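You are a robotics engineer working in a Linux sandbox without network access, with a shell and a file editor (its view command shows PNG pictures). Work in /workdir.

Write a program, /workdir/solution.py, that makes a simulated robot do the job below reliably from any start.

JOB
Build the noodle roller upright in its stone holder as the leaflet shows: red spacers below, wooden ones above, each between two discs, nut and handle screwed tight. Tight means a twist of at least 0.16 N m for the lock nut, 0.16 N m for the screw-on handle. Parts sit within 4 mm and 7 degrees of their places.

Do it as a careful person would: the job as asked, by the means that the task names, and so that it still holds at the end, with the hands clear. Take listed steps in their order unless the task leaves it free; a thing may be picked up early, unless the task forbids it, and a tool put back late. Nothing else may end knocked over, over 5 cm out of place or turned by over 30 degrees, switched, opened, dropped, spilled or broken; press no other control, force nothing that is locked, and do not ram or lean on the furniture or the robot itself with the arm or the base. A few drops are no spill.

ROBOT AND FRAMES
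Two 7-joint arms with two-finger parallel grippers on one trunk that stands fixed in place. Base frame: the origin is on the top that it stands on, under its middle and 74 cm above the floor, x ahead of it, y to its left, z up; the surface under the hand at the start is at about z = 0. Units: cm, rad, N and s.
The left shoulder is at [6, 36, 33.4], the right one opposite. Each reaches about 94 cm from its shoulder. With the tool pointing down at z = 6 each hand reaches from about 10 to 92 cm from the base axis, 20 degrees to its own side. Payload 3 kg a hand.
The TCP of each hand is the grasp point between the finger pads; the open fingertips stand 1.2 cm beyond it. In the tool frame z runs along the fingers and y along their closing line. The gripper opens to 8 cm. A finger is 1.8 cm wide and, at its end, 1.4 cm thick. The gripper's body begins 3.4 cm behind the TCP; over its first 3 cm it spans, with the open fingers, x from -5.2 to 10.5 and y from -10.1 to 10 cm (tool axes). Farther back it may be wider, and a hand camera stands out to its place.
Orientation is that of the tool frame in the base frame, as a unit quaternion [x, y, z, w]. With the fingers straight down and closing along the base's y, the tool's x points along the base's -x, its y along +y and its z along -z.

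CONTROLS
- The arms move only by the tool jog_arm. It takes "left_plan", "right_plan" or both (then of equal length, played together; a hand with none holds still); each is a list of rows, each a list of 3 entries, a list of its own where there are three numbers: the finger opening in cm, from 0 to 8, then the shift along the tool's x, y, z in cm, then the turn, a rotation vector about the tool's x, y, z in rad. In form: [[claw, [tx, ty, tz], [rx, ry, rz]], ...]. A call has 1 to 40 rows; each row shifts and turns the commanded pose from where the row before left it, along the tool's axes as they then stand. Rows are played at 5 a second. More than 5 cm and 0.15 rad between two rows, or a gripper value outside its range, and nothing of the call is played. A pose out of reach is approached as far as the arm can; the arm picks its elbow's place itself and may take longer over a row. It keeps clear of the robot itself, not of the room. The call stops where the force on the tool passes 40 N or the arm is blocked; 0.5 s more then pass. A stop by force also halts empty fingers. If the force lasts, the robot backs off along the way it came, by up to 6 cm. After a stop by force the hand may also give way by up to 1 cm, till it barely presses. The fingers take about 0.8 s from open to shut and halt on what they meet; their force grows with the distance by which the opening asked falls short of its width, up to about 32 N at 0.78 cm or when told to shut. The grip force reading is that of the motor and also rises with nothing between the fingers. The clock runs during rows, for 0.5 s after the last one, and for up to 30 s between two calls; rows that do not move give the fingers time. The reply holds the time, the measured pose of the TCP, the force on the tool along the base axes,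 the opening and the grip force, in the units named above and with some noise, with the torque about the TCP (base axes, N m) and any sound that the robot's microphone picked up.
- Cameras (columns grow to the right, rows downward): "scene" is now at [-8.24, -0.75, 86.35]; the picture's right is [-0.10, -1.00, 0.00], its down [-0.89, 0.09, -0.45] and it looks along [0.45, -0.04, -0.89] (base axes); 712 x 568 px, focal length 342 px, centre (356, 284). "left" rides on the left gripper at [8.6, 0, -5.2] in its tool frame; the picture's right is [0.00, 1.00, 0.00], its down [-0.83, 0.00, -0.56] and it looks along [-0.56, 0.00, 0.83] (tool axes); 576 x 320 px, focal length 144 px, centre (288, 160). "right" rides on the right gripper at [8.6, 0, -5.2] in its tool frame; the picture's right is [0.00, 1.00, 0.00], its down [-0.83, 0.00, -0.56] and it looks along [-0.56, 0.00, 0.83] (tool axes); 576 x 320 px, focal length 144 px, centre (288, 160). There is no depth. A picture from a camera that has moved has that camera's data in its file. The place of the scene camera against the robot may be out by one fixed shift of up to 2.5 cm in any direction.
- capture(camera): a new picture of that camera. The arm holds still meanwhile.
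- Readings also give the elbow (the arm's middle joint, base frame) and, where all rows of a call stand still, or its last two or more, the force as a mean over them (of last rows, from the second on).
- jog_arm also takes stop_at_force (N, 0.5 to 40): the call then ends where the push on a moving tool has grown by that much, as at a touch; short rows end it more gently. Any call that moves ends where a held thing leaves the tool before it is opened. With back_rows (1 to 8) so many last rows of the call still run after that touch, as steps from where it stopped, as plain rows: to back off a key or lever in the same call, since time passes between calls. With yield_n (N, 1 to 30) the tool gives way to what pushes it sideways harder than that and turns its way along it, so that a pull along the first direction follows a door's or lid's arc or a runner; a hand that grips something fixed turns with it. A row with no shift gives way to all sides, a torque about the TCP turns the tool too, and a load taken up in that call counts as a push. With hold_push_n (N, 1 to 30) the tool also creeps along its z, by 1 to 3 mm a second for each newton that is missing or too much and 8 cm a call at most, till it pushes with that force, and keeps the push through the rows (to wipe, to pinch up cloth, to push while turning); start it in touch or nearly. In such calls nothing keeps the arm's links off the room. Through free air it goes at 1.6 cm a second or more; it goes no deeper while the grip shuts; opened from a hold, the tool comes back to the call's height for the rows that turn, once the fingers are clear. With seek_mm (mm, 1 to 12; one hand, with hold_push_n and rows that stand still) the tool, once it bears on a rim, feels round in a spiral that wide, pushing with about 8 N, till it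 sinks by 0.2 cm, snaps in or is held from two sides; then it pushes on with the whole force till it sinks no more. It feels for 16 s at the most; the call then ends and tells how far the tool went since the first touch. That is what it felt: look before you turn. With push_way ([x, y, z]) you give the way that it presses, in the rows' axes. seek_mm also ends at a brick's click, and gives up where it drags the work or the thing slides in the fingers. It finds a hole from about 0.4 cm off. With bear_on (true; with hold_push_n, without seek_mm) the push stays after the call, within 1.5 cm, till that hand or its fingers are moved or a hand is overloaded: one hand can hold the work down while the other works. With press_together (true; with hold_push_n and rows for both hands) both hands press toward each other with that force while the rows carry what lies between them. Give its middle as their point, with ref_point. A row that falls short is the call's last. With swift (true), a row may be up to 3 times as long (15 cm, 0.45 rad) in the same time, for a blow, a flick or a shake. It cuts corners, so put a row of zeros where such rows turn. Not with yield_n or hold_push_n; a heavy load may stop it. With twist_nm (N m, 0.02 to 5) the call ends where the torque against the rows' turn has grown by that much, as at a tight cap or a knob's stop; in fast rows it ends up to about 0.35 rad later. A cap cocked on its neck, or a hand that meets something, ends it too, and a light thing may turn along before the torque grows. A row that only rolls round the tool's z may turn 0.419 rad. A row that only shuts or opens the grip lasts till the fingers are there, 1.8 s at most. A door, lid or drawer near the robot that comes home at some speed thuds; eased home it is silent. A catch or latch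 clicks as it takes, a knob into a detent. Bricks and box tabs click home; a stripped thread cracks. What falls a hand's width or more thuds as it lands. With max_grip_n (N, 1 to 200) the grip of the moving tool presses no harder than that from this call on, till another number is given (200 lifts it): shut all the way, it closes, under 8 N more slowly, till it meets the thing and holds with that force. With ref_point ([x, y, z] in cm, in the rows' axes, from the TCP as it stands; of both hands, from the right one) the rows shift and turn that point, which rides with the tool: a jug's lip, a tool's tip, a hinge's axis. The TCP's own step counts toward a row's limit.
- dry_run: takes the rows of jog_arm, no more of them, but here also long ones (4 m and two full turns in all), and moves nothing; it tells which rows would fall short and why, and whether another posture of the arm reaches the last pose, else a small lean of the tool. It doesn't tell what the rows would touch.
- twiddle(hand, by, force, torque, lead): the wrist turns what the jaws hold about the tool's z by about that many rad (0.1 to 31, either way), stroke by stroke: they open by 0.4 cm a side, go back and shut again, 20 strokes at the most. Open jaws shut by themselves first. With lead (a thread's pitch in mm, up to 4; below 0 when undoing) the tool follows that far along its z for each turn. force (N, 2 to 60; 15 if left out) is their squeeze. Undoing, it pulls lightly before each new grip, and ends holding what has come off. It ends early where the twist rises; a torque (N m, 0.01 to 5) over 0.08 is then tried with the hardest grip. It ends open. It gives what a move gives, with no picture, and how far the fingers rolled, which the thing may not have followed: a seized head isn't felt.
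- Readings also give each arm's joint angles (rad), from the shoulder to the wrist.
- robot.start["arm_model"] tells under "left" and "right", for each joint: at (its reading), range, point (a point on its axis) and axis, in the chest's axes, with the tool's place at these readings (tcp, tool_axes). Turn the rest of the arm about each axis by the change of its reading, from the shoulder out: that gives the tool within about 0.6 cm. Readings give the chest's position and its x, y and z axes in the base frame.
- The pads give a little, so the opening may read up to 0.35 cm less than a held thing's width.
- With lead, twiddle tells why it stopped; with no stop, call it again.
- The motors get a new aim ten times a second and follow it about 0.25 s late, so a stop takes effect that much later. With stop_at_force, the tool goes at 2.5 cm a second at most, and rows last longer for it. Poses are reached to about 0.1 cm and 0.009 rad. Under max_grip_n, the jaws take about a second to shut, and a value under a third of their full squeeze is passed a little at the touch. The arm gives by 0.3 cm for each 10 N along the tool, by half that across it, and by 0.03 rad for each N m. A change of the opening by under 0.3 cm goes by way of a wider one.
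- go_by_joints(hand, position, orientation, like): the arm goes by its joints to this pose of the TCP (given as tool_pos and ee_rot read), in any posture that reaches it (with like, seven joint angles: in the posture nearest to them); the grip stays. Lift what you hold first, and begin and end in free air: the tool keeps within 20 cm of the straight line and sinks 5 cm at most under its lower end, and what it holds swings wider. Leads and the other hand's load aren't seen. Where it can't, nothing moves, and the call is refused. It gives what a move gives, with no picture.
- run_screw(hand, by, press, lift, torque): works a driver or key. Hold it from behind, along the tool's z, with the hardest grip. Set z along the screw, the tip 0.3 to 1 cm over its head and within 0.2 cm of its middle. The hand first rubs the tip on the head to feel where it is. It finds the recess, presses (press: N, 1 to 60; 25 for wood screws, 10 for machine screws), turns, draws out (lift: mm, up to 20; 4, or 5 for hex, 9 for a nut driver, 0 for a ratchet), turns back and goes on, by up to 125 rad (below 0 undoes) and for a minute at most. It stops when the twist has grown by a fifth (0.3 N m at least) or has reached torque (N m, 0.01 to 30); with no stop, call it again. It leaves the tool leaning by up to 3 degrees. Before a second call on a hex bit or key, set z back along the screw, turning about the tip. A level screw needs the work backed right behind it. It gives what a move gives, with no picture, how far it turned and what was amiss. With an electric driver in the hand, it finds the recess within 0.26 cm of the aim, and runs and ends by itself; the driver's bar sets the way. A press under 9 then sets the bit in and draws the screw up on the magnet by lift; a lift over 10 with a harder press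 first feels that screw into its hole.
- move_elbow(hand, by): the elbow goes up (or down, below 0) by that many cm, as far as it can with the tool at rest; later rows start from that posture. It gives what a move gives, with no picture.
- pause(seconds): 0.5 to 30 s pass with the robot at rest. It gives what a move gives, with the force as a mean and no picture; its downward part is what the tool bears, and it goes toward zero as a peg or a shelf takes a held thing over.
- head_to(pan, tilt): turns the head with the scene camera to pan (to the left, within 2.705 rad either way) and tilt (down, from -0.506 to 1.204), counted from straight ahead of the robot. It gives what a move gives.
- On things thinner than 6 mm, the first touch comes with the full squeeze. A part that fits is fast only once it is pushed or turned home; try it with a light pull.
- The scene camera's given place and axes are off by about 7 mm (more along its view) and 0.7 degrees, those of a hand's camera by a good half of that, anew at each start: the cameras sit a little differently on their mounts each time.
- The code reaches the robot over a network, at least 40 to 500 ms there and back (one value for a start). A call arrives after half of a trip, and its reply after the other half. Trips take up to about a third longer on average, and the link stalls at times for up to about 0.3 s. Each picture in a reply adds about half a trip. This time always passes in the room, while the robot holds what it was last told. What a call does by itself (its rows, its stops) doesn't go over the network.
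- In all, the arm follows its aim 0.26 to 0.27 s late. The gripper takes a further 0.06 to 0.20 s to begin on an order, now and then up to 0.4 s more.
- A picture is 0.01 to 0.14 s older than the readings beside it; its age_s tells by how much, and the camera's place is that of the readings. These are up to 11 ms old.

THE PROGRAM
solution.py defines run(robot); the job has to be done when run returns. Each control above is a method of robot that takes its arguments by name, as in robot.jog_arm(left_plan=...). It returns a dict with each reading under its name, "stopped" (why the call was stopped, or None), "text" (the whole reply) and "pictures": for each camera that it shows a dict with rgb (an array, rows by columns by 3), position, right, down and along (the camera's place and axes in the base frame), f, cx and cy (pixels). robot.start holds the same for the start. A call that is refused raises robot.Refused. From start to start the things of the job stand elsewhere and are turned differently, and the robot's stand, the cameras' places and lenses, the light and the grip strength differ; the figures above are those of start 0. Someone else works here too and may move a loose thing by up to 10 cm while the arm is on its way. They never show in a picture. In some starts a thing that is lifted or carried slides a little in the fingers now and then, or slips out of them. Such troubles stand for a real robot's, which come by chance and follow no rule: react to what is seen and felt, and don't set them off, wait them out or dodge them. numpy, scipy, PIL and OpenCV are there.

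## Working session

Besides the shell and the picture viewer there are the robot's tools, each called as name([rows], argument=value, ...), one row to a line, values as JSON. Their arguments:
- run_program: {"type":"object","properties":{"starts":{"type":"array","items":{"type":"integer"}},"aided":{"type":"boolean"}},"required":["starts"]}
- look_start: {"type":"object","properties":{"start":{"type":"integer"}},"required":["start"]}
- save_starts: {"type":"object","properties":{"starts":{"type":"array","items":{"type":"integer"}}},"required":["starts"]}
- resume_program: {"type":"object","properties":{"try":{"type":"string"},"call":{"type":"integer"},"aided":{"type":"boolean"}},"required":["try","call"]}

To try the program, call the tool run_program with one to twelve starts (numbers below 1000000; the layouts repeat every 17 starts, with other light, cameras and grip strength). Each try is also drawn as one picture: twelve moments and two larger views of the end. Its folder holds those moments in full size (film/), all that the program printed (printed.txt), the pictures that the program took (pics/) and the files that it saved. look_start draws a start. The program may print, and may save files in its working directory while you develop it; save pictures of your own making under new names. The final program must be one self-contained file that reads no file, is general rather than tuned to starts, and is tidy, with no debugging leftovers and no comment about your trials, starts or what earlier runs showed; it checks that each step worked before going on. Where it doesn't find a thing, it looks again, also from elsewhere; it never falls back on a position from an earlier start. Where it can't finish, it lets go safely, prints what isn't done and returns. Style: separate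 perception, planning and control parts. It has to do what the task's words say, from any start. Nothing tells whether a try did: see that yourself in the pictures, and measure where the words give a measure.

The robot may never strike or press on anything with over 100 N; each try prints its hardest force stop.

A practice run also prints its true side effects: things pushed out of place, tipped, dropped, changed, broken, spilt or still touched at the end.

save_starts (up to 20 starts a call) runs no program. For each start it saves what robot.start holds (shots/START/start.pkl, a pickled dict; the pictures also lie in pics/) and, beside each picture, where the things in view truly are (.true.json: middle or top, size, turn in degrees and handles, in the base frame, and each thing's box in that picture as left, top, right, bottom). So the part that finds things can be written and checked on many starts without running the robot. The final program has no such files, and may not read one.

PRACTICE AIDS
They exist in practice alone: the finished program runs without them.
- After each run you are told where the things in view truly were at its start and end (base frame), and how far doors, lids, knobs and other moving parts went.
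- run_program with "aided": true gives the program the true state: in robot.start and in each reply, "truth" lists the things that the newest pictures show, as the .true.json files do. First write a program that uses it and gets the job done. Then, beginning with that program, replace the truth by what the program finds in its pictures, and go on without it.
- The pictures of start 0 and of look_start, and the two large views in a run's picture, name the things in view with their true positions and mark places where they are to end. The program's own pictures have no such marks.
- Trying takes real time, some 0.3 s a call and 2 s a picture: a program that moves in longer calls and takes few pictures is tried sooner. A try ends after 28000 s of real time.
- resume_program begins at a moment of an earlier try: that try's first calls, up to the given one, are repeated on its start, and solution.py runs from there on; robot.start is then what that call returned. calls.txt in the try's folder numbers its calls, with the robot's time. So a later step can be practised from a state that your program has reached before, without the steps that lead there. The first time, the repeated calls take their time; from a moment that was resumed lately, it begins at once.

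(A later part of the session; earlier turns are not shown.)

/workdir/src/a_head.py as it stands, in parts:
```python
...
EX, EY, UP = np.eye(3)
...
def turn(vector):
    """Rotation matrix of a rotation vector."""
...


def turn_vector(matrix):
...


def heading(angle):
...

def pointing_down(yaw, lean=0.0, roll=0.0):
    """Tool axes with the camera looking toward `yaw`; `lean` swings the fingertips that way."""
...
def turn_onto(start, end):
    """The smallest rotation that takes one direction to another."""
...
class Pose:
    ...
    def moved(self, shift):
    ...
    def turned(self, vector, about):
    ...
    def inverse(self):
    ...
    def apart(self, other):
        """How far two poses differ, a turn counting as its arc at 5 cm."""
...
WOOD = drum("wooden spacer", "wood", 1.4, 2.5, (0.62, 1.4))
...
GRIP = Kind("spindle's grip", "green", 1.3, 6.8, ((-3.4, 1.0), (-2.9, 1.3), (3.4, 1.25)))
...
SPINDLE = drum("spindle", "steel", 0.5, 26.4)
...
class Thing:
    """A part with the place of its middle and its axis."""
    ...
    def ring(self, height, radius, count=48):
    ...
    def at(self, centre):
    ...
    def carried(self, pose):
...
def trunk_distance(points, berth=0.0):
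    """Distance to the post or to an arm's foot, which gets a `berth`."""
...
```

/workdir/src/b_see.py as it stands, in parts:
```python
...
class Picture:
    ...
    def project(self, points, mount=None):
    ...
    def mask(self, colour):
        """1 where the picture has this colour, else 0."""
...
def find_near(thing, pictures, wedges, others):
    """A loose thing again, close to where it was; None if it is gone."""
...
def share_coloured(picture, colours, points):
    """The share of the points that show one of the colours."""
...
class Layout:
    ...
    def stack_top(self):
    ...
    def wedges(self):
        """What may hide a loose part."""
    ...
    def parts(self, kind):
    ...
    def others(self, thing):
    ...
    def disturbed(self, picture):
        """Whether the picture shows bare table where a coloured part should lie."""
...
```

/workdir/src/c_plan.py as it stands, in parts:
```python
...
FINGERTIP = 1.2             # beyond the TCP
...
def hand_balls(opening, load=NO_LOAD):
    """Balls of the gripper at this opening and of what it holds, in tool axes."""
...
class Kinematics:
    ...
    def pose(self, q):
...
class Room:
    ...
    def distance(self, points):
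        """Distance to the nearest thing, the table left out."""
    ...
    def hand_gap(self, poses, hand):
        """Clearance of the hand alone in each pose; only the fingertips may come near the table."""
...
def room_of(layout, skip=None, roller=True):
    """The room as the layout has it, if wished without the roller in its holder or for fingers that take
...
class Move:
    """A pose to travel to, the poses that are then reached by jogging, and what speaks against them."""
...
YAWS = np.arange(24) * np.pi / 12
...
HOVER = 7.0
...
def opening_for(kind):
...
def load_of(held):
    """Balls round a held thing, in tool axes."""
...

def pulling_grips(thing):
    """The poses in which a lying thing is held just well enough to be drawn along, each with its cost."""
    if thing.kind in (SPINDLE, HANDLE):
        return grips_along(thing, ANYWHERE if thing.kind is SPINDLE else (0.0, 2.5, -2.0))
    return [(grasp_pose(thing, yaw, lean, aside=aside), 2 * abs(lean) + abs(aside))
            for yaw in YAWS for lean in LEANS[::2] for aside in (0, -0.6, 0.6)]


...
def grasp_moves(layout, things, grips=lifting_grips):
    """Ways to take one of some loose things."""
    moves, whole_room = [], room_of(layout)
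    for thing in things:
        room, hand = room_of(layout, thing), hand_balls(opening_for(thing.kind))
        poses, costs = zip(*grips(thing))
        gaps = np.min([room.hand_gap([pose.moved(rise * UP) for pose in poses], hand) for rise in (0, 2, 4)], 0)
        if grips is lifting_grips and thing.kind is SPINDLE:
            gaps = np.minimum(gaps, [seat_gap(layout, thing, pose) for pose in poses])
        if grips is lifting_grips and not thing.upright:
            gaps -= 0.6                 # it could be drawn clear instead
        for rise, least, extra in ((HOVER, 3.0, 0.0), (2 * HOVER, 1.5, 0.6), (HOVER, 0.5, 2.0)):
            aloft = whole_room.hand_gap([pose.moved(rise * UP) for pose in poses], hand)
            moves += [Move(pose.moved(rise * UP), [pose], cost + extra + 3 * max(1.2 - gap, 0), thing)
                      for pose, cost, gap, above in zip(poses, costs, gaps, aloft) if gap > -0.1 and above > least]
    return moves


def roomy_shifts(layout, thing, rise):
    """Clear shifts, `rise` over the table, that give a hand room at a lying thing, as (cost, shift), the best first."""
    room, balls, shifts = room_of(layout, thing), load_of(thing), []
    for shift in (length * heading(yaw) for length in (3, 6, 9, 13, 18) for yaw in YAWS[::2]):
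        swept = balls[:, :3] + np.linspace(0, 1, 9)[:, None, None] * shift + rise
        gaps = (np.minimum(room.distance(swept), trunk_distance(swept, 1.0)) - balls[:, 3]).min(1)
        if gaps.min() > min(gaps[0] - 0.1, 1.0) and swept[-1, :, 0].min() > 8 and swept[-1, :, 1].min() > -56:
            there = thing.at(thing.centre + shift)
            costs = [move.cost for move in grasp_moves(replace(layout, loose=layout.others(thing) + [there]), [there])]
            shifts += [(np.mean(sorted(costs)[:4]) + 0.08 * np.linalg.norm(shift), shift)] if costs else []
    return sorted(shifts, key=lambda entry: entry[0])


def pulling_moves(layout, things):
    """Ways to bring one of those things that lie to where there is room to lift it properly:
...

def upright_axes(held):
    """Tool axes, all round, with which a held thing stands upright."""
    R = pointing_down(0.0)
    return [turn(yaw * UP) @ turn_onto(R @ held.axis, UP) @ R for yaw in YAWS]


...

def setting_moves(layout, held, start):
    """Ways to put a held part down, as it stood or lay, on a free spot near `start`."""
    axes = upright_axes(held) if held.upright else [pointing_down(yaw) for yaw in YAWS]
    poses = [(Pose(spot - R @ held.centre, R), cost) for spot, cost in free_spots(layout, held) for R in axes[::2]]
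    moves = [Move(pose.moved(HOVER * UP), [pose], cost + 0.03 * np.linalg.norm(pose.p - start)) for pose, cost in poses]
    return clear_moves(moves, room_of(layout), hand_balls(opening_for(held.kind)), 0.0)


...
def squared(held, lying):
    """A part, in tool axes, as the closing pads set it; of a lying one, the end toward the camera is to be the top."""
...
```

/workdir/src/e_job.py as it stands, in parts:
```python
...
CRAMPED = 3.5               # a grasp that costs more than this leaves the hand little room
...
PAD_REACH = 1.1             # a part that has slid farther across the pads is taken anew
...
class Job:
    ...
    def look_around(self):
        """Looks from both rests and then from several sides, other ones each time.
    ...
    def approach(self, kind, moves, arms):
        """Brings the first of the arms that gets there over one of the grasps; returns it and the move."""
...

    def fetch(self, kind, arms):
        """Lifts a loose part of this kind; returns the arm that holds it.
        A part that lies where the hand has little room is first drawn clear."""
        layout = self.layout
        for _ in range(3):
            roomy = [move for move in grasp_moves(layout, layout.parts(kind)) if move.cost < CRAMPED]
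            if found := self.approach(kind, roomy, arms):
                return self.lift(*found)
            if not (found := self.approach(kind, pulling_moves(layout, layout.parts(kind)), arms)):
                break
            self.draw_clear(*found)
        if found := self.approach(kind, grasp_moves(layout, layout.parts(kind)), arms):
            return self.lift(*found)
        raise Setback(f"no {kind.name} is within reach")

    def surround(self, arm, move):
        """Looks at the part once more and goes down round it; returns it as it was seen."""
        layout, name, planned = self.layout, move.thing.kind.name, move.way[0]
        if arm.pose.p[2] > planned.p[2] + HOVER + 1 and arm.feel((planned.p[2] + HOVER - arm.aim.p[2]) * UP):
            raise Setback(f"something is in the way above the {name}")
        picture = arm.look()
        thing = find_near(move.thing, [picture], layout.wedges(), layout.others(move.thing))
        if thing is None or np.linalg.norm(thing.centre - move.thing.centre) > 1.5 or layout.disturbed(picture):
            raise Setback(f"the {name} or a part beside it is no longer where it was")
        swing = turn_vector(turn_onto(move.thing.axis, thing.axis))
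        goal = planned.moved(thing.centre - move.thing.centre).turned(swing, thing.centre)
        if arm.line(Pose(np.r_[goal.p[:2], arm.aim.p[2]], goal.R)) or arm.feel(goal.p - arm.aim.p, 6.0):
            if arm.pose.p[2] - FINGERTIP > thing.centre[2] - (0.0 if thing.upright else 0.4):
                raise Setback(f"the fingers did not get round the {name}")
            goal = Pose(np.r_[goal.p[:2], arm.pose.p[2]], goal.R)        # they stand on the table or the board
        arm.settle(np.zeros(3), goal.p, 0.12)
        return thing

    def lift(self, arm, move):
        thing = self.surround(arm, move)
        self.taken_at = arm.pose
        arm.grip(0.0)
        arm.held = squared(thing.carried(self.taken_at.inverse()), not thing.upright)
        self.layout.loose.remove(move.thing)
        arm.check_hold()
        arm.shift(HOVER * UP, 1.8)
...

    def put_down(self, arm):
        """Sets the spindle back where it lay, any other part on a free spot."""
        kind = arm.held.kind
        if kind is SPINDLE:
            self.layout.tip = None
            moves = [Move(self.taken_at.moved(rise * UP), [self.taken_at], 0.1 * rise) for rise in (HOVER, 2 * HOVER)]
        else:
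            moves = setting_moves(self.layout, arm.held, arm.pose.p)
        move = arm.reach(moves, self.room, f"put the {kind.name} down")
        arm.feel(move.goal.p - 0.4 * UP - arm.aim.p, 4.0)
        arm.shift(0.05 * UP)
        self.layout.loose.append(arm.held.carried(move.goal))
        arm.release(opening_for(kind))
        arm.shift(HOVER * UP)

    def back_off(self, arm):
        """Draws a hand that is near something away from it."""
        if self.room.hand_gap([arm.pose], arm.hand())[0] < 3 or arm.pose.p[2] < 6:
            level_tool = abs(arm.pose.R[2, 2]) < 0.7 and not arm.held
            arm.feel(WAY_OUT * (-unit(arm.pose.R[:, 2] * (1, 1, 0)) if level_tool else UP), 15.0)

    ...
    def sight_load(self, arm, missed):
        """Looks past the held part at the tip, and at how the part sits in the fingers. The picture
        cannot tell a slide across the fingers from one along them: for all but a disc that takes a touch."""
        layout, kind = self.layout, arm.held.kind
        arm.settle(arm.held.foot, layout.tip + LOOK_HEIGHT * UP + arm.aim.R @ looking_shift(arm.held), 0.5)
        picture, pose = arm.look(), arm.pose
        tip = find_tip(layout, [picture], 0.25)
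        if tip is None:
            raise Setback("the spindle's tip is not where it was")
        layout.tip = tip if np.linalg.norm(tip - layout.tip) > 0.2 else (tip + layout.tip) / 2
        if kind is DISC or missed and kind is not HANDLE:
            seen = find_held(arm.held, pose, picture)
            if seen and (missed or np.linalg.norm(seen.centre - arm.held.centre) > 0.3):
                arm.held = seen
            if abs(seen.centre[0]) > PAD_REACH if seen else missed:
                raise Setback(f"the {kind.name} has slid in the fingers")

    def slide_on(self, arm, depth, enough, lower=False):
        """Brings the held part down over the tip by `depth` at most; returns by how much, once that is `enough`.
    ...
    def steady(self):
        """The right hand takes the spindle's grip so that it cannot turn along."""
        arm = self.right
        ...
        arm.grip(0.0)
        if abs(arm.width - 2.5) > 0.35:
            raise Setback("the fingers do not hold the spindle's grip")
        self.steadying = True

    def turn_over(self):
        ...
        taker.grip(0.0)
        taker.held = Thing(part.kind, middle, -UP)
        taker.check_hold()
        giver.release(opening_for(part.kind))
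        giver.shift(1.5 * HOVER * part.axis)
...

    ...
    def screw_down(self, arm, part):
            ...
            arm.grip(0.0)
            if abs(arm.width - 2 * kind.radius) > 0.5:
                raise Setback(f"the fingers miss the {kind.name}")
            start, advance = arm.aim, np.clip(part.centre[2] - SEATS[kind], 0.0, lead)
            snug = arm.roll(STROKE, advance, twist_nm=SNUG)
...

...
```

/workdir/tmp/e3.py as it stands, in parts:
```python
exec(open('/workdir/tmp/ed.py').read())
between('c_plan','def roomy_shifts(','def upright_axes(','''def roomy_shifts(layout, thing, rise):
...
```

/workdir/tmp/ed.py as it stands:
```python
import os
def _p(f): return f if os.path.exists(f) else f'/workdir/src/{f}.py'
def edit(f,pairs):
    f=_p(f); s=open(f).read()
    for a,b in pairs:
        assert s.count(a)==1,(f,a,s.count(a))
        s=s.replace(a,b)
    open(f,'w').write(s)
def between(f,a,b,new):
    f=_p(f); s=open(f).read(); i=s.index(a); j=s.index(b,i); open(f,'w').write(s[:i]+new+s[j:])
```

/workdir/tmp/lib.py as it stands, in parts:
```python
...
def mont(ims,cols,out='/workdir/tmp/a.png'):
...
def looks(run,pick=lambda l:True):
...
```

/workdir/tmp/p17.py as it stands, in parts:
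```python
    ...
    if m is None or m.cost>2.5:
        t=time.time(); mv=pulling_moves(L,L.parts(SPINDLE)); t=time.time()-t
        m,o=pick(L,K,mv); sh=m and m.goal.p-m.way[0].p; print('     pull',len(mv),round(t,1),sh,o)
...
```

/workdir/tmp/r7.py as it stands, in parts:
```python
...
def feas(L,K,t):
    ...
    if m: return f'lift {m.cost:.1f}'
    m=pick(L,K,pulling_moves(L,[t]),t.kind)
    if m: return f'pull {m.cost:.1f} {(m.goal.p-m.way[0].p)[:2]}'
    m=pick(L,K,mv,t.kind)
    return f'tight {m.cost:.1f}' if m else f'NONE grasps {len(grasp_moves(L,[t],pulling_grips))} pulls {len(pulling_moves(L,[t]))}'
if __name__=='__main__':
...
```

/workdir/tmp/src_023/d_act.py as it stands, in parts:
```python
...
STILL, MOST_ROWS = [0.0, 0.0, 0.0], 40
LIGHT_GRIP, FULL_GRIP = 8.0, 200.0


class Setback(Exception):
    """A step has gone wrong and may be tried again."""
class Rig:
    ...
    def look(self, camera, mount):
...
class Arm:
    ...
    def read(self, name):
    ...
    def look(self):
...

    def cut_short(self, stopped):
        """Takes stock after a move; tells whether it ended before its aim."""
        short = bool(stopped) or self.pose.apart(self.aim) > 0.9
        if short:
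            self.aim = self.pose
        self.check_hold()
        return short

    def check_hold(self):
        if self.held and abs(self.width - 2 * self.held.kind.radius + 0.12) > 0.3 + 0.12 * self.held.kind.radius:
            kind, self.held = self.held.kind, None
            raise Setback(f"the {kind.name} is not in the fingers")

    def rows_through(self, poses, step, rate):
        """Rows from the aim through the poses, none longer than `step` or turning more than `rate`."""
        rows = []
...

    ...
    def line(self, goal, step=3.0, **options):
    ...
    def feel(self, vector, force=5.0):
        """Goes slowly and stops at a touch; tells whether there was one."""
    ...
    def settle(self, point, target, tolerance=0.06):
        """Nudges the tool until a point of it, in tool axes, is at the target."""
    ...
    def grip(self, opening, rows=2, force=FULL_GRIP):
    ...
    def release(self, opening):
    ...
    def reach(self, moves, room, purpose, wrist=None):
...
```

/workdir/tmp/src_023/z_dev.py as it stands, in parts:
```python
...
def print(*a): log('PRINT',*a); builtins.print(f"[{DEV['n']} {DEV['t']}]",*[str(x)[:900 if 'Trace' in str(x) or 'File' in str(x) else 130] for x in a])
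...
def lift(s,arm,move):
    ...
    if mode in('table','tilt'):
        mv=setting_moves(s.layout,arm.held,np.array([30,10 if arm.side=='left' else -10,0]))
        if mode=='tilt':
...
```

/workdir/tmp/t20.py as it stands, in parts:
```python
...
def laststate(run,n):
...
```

```bash
cd /workdir; cat > tmp/e4.py <<'E'
exec(open('/workdir/tmp/ed.py').read())
between('c_plan','def roomy_shifts(','def upright_axes(','''def pulling_moves(layout, spindle):
    """Ways to draw the lying spindle over the table to where there is room to lift it."""
    room, balls, shares, places = room_of(layout, spindle), load_of(spindle), np.linspace(0, 1, 7), []
    for shift in (length * heading(yaw) for length in (3, 6, 9, 13) for yaw in YAWS[::2]):
        swept, there = balls[:, :3] + shares[:, None, None] * shift, spindle.at(spindle.centre + shift)
        gaps = (np.minimum(room.distance(swept), trunk_distance(swept, 1.0)) - balls[:, 3]).min(1)
        if gaps.min() > min(gaps[0] - 0.1, 2.0) and swept[-1, :, 0].min() > 8:
            then = replace(layout, loose=layout.others(spindle) + [there])
            costs = sorted(move.cost for move in grasp_moves(then, [there]))
            places += [(np.mean(costs[:4]) + 0.08 * np.linalg.norm(shift), shift)] if costs else []
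    grasps, hand = grasp_moves(layout, [spindle], rough_grips), hand_balls(opening_for(SPINDLE))
    return [replace(move, way=[move.goal, move.goal.moved(shift)], cost=move.cost + cost)
            for cost, shift in sorted(places, key=lambda place: place[0])[:6] for move in grasps
            if room.hand_gap([move.goal.moved(share * shift) for share in shares[1:]], hand).min() > 0.5]


def clearing_moves(layout, kind):
    """Ways to get hold of a lying part of this kind in order to move it out of a tight place."""
    lying = [thing for thing in layout.parts(kind) if not thing.upright]
    return pulling_moves(layout, *lying) if lying and kind is SPINDLE else grasp_moves(layout, lying, rough_grips)


''')
edit('c_plan',[('''def pulling_grips(thing):
    """The poses in which a lying thing is held just well enough to be drawn along, each with its cost."""''','''def rough_grips(thing):
    """The poses in which a lying thing is held just well enough to be moved aside, each with its cost."""'''),
('# it could be drawn clear instead','# it could be moved aside instead'),
('''def setting_moves(layout, held, start):
    """Ways to put a held part down, as it stood or lay, on a free spot near `start`."""
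    axes = upright_axes(held) if held.upright else [pointing_down(yaw) for yaw in YAWS]
''','''def setting_moves(layout, held, taken_at):
    """Ways to put a held part down, as it stood or lay, on a free spot near where it was taken."""
    axes = upright_axes(held) if held.upright else [turn(yaw * UP) @ taken_at.R for yaw in YAWS]
'''),
('''    moves = [Move(pose.moved(HOVER * UP), [pose], cost + 0.03 * np.linalg.norm(pose.p - start)) for pose, cost in poses]
''','''    moves = [Move(pose.moved(HOVER * UP), [pose], cost + 0.03 * pose.apart(taken_at)) for pose, cost in poses]
''')])
between('e_job','    def fetch(self, kind, arms):','    def put_down(','''    def fetch(self, kind, arms):
        """Lifts a loose part of this kind; returns the arm that holds it.
        A part that lies where the hand has little room is first moved aside."""
        layout = self.layout
        for _ in range(3):
            roomy = [move for move in grasp_moves(layout, layout.parts(kind)) if move.cost < CRAMPED]
            if found := self.approach(kind, roomy, arms):
                return self.lift(*found)
            if not (found := self.approach(kind, clearing_moves(layout, kind), arms)):
                break
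            self.move_aside(*found)
        if found := self.approach(kind, grasp_moves(layout, layout.parts(kind)), arms):
            return self.lift(*found)
        raise Setback(f"no {kind.name} is within reach")

    def take(self, arm, move):
        """Looks at the part once more, goes down round it and closes the fingers; returns it in tool axes."""
        layout, name, planned = self.layout, move.thing.kind.name, move.way[0]
        if arm.pose.p[2] > planned.p[2] + HOVER + 1 and arm.feel((planned.p[2] + HOVER - arm.aim.p[2]) * UP):
            raise Setback(f"something is in the way above the {name}")
        picture = arm.look()
        thing = find_near(move.thing, [picture], layout.wedges(), layout.others(move.thing))
        if thing is None or np.linalg.norm(thing.centre - move.thing.centre) > 1.5 or layout.disturbed(picture):
            raise Setback(f"the {name} or a part beside it is no longer where it was")
        swing = turn_vector(turn_onto(move.thing.axis, thing.axis))
        goal = planned.moved(thing.centre - move.thing.centre).turned(swing, thing.centre)
        if arm.line(Pose(np.r_[goal.p[:2], arm.aim.p[2]], goal.R)) or arm.feel(goal.p - arm.aim.p, 6.0):
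            if arm.pose.p[2] - FINGERTIP > thing.centre[2] - (0.0 if thing.upright else 0.4):
                raise Setback(f"the fingers did not get round the {name}")
            goal = Pose(np.r_[goal.p[:2], arm.pose.p[2]], goal.R)        # they stand on the table or the board
        arm.settle(np.zeros(3), goal.p, 0.12)
        self.taken_at = arm.pose
        arm.grip(0.0)
        layout.loose.remove(move.thing)
        return thing.carried(self.taken_at.inverse())

    def lift(self, arm, move):
        part = self.take(arm, move)
        arm.check_width(part.kind)
        arm.held = squared(part, not move.thing.upright)
        arm.shift(HOVER * UP, 1.8)
        return arm

    def move_aside(self, arm, move):
        """Draws the spindle over the table, or carries another part to a free spot, and looks again."""
        arm.held = self.take(arm, move)
        if arm.held.kind is SPINDLE:
            arm.feel(move.goal.p - move.way[0].p + 0.2 * UP, 8.0)
            self.let_go(arm, arm.aim.moved(-0.2 * UP))
        else:
            arm.shift(HOVER * UP, 1.8)
            self.put_down(arm)
        self.look_around()

''')
between('e_job','    def put_down(','    def back_off(','''    def put_down(self, arm):
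        """Sets the spindle back where it lay, any other part on a free spot."""
        kind = arm.held.kind
        if kind is SPINDLE:
            self.layout.tip = None
            moves = [Move(self.taken_at.moved(rise * UP), [self.taken_at], 0.1 * rise) for rise in (HOVER, 2 * HOVER)]
        else:
            moves = setting_moves(self.layout, arm.held, self.taken_at)
        self.let_go(arm, arm.reach(moves, self.room, f"put the {kind.name} down").goal)

    def let_go(self, arm, pose):
        """Lowers the held part to where it rests in this pose, and leaves it there."""
        part = arm.held.carried(pose)
        arm.feel(pose.p - 0.4 * UP - arm.aim.p, 4.0)
        arm.shift(0.05 * UP)
        self.layout.loose.append(part)
        arm.release(opening_for(part.kind))
        arm.shift(HOVER * UP)

''')
between('d_act','    def cut_short(','    def rows_through(','''    def cut_short(self, stopped):
        """Takes stock after a move; tells whether it ended before its aim."""
        short = bool(stopped) or self.pose.apart(self.aim) > 0.9
        if short:
            self.aim = self.pose
        if self.held and self.width < SHUT:
            kind, self.held = self.held.kind, None
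            raise Setback(f"the {kind.name} has slipped from the fingers")
        return short

    def check_width(self, kind):
        if abs(self.width - 2 * kind.radius + 0.12) > 0.3 + 0.12 * kind.radius:
            raise Setback(f"the fingers do not hold the {kind.name} by its width")

''')
edit('d_act',[('LIGHT_GRIP, FULL_GRIP = 8.0, 200.0\n','LIGHT_GRIP, FULL_GRIP = 8.0, 200.0\nSHUT = 0.45                 # fingers closer than this hold nothing\n')])
edit('e_job',[('''        taker.held = Thing(part.kind, middle, -UP)
        taker.check_hold()
''','''        taker.check_width(part.kind)
        taker.held = Thing(part.kind, middle, -UP)
'''),
('''            if abs(seen.centre[0]) > PAD_REACH if seen else missed:
                raise Setback(f"the {kind.name} has slid in the fingers")
''','''            if abs(seen.centre[0]) > PAD_REACH if seen else missed:
                raise Setback(f"the {kind.name} has slid in the fingers")
        arm.check_width(kind)
'''),
('''        if abs(arm.width - 2.5) > 0.35:
            raise Setback("the fingers do not hold the spindle's grip")
''','''        arm.check_width(GRIP)
'''),
('''            if abs(arm.width - 2 * kind.radius) > 0.5:
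                raise Setback(f"the fingers miss the {kind.name}")
''','''            arm.check_width(kind)
'''),
])
edit('z_dev',[("np.array([30,10 if arm.side=='left' else -10,0])","Pose(np.array([30,10 if arm.side=='left' else -10,0]),s.taken_at.R)")])
E
python3 tmp/e4.py; cd tmp; sed -i "s/pulling_moves(L,\[t\])/grasp_moves(L,[t],rough_grips)/g; s/pulling_grips/rough_grips/" r7.py;  python3 r7.py | awk '{print $2,$3,$(NF-6),$(NF-5),$(NF-4),$(NF-3),$(NF-2),$(NF-1),$NF}'; grep -h " w [0-9.]* .* g [23][0-9]" ../runs/023_start{4,5,11}/log.txt | awk '{for(i=1;i<=NF;i++) if($i=="w") printf "%.1f\n", $(i+1)}' | sort -g | uniq -c | tr '\n' ' '
```

```text
     24 0.9      85 2.5      32 2.6      54 2.7     109 2.8      28 4.9      54 5.0      63 5.1 awk: cmd. line:1: (FILENAME=- FNR=1) fatal: attempt to access field -2
Traceback (most recent call last):
  File "/workdir/tmp/r7.py", line 27, in <module>
    L.loose=base+[t]; t0=time.time(); print(run,where,kind.name,t.centre[:2],round(np.degrees(np.arctan2(axis[1],axis[0]))),feas(L,K,t),round(time.time()-t0,1),flush=True)
                                      ~~~~~^^^^^^^^^^^^^^^^^^^^^^^^^^^^^^^^^^^^^^^^^^^^^^^^^^^^^^^^^^^^^^^^^^^^^^^^^^^^^^^^^^^^^^^^^^^^^^^^^^^^^^^^^^^^^^^^^^^^^^^^^^^^^^^^
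BrokenPipeError: [Errno 32] Broken pipe
Exception ignored on flushing sys.stdout:
BrokenPipeError: [Errno 32] Broken pipe
```

```bash
cd /workdir/tmp; python3 r7.py | cut -c11-100; sed -i 's/pulling_moves(L,L.parts(SPINDLE))/clearing_moves(L,SPINDLE)/' p17.py; python3 p17.py | cut -c1-60 | grep -A1 pull | head -12
```

```text
0. 0.]
 leaflet red spacer [43.05  2.42] 115 pull 0.6 [0. 0.] 0.7
 leaflet wooden spacer [45.43 10.93] 7 pull 2.6 [0. 0.] 0.7
 leaflet red spacer [ 45.53 -19.18] 146 pull 3.2 [0. 0.] 0.7
 leaflet wooden spacer [ 45.19 -13.03] 109 pull 4.9 [0. 0.] 0.3
 leaflet red spacer [ 45.42 -19.93] 98 pull 2.9 [0. 0.] 0.8
 leaflet wooden spacer [45.34 11.39] 147 pull 1.4 [0. 0.] 0.7
 holder red spacer [38.31 -7.12] 154 NONE grasps 0 pulls 0 0.3
 holder wooden spacer [34.8  -1.98] 131 pull 2.9 [0. 0.] 0.4
 holder red spacer [ 24.69 -10.38] 155 pull 3.4 [0. 0.] 0.5
 holder wooden spacer [25.19 -5.26] 54 pull 3.2 [0. 0.] 0.5
 holder red spacer [36.43 -3.66] 5 pull 3.5 [0. 0.] 0.2
 holder wooden spacer [ 26.99 -14.48] 121 pull 3.6 [0. 0.] 0.7
 board red spacer [ 38.27 -49.46] 111 pull 1.2 [0. 0.] 0.9
 board wooden spacer [ 24.43 -50.8 ] 177 pull 2.3 [0. 0.] 0.9
 board red spacer [ 34.29 -35.38] 117 pull 4.1 [0. 0.] 0.4
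 board wooden spacer [ 25.14 -40.53] 24 pull 1.9 [0. 0.] 0.6
 board red spacer [ 24.09 -47.72] 95 pull 4.6 [0. 0.] 0.6
 board wooden spacer [ 27.75 -52.61] 160 pull 0.2 [0. 0.] 1.0
3 leaflet red spacer [ 49.26 -32.09] 64 pull 3.1 [0. 0.] 0.9
3 leaflet wooden spacer [ 48.96 -32.84] 58 pull 2.6 [0. 0.] 1.5
3 leaflet red spacer [ 50.01 -26.09] 61 pull 4.2 [0. 0.] 0.4
3 leaflet wooden spacer [ 50.4 -20.6] 160 NONE grasps 0 pulls 0 0.3
3 leaflet red spacer [ 51.29 -15.83] 112 NONE grasps 5 pulls 5 0.5
3 leaflet wooden spacer [ 48.06 -39.27] 150 pull 4.4 [0. 0.] 0.3
3 holder red spacer [ 41.66 -23.41] 43 pull 3.2 [0. 0.] 0.3
3 holder wooden spacer [ 32.8  -12.07] 11 pull 2.9 [0. 0.] 0.3
3 holder red spacer [ 29.85 -16.23] 27 pull 3.1 [0. 0.] 0.4
3 holder wooden spacer [ 37.52 -10.97] 143 pull 2.7 [0. 0.] 0.4
3 holder red spacer [ 30.75 -14.4 ] 9 pull 3.1 [0. 0.] 0.3
3 holder wooden spacer [ 42.41 -14.69] 36 pull 3.3 [0. 0.] 0.3
3 board red spacer [ 29.73 -60.99] 104 pull 1.0 [0. 0.] 1.1
3 board wooden spacer [ 33.13 -64.75] 36 pull 0.0 [0. 0.] 1.3
3 board red spacer [ 34.77 -39.86] 66 pull 4.5 [0. 0.] 0.3
3 board wooden spacer [ 27.31 -42.31] 167 NONE grasps 152 pulls 152 0.9
3 board red spacer [ 26.48 -34.04] 172 pull 1.2 [0. 0.] 0.7
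3 board wooden spacer [ 32.59 -64.59] 112 pull 0.0 [0. 0.] 1.3
     pull 22 0.8 [0. 6. 0.] l c3.5 l0.31 r14 g[9.7 8. ] [ 0.
     then l c0.9 l0.16 r7 g[6.1 5.3] [ 1.36  0.21 -0.33  2.6
--
     pull 130 0.7 [ 5.2 -3.   0. ] l c1.5 l0.00 r7 g[6.5 4.9
     then l c0.5 l-0.16 r7 g[6.1 5.1] [-0.52  1.14  1.43  2.
--
     pull 90 1.2 [3.  5.2 0. ] l c1.9 l0.00 r7 g[5.7 4.6] [ 
     then l c0.9 l0.16 r7 g[6.1 7.2] [ 1.22  0.15 -0.26  2.7
--
     pull 270 1.0 [ 1.5 -2.6  0. ] l c1.7 l0.16 r7 g[6.5 7.5
     then l c0.5 l-0.16 r7 g[6.1 6.5] [ 0.51  0.24  0.7   2.
--
```

```bash
cd /workdir/tmp; python3 cl.py 023_start5 425 440 | cut -c1-150; cat > r8.py <<'E'
from q10 import *
Ps=looks('023_start5',lambda l:l['n'] in (439,)); P=Ps[0]
L=laststate('023_start5',430); top=Thing(WOOD,np.r_[L.tip[:2],L.stack_top()+2.5]); pts=top.ring(0,1.05,24); near=(pts-top.centre)@(P.stated.p-top.centre)>0
im=np.ascontiguousarray(P.raw[...,::-1]); m=cv2.cvtColor((P.mask('wood')*255).astype('u1'),cv2.COLOR_GRAY2BGR)
for p in P.project(pts[near]).round().astype(int): im[p[1],p[0]]=(255,0,255); m[p[1],p[0]]=(255,0,255)
print(share_coloured(P,['wood'],pts[near]),P.rgb[tuple(P.project(pts[near]).round().astype(int).T[::-1])])
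mont([cv2.resize(x[60:260,150:430],None,fx=2,fy=2) for x in (im,m)],2)
E
python3 r8.py
```

```text
425 l jog 2 [31.72 14.34 1.36] F [0.4 -0.2 0.2] w 2.77
426 l jog 5 [31.74 14.37 8.31] F [0.1 -0.1 -0.1] w 2.77
427 l go_  [24.33 14.47 14.63] F [0.5 0.9 -1.2] w 2.77
428 l go_  [36.17 -20.41 42.82] F [0.0 -0.2 -1.1] w 2.77
429 l go_  [36.36 -8.44 31.92] F [-0.1 -0.1 0.6] w 2.77
430 DRY every row is in reach
430 TRAVEL left 0.6s of 48 cost 0.0 q [-0.53 0.58 1.68 2.09 -0.63 1.2 -2.51]
431 TIP [36.41 -8.49 27.4 ] moved [-0.01 0.05 0. ] ([36.5 -8.4 14.2] 0 -128.0)
432 l jog 6 sf [36.44 -8.53 29.9] F [0.0 0.4 0.2] w 2.77
433 l jog 2 [36.34 -8.5 29.65] F [-0.6 -0.4 0.1] w 2.77
434 l jog 2 [36.34 -8.51 29.65] F [-0.2 -0.5 0.1] w 2.77
435 l jog 2 [36.48 -8.43 29.62] F [0.1 -0.3 0.3] w 2.77
436 l jog 10 sf [36.49 -8.45 25.99] F [0.4 -0.5 -0.2] w 2.77
437 l jog 3 [36.45 -8.48 25.97] F [0.3 0.2 -0.3] w 4.76
438 l jog 14 sf [36.44 -8.44 31.39] F [0.2 0.3 0.2] w 4.76
439 ONTOP wooden spacer False
439 PRINT Setback in part 12 of the stack (wooden spacer): the wooden spacer does not show on top of the stack
440 l jog 3 [36.44 -8.44 31.38] F [-0.4 -0.3 -0.6] w 4.76
0.30209237 [[250.48 232.   183.32]
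 [249.46 232.   183.32]
 [252.51 237.   188.9 ]
 [250.48 229.   179.6 ]
 [242.37 211.   158.19]
 [246.42 223.   172.15]
 [250.48 229.   180.53]
 [250.48 234.   187.04]
 [250.48 232.   181.46]
 [248.45 229.   178.67]
 [250.48 235.   190.76]
 [250.48 234.   187.97]]
```

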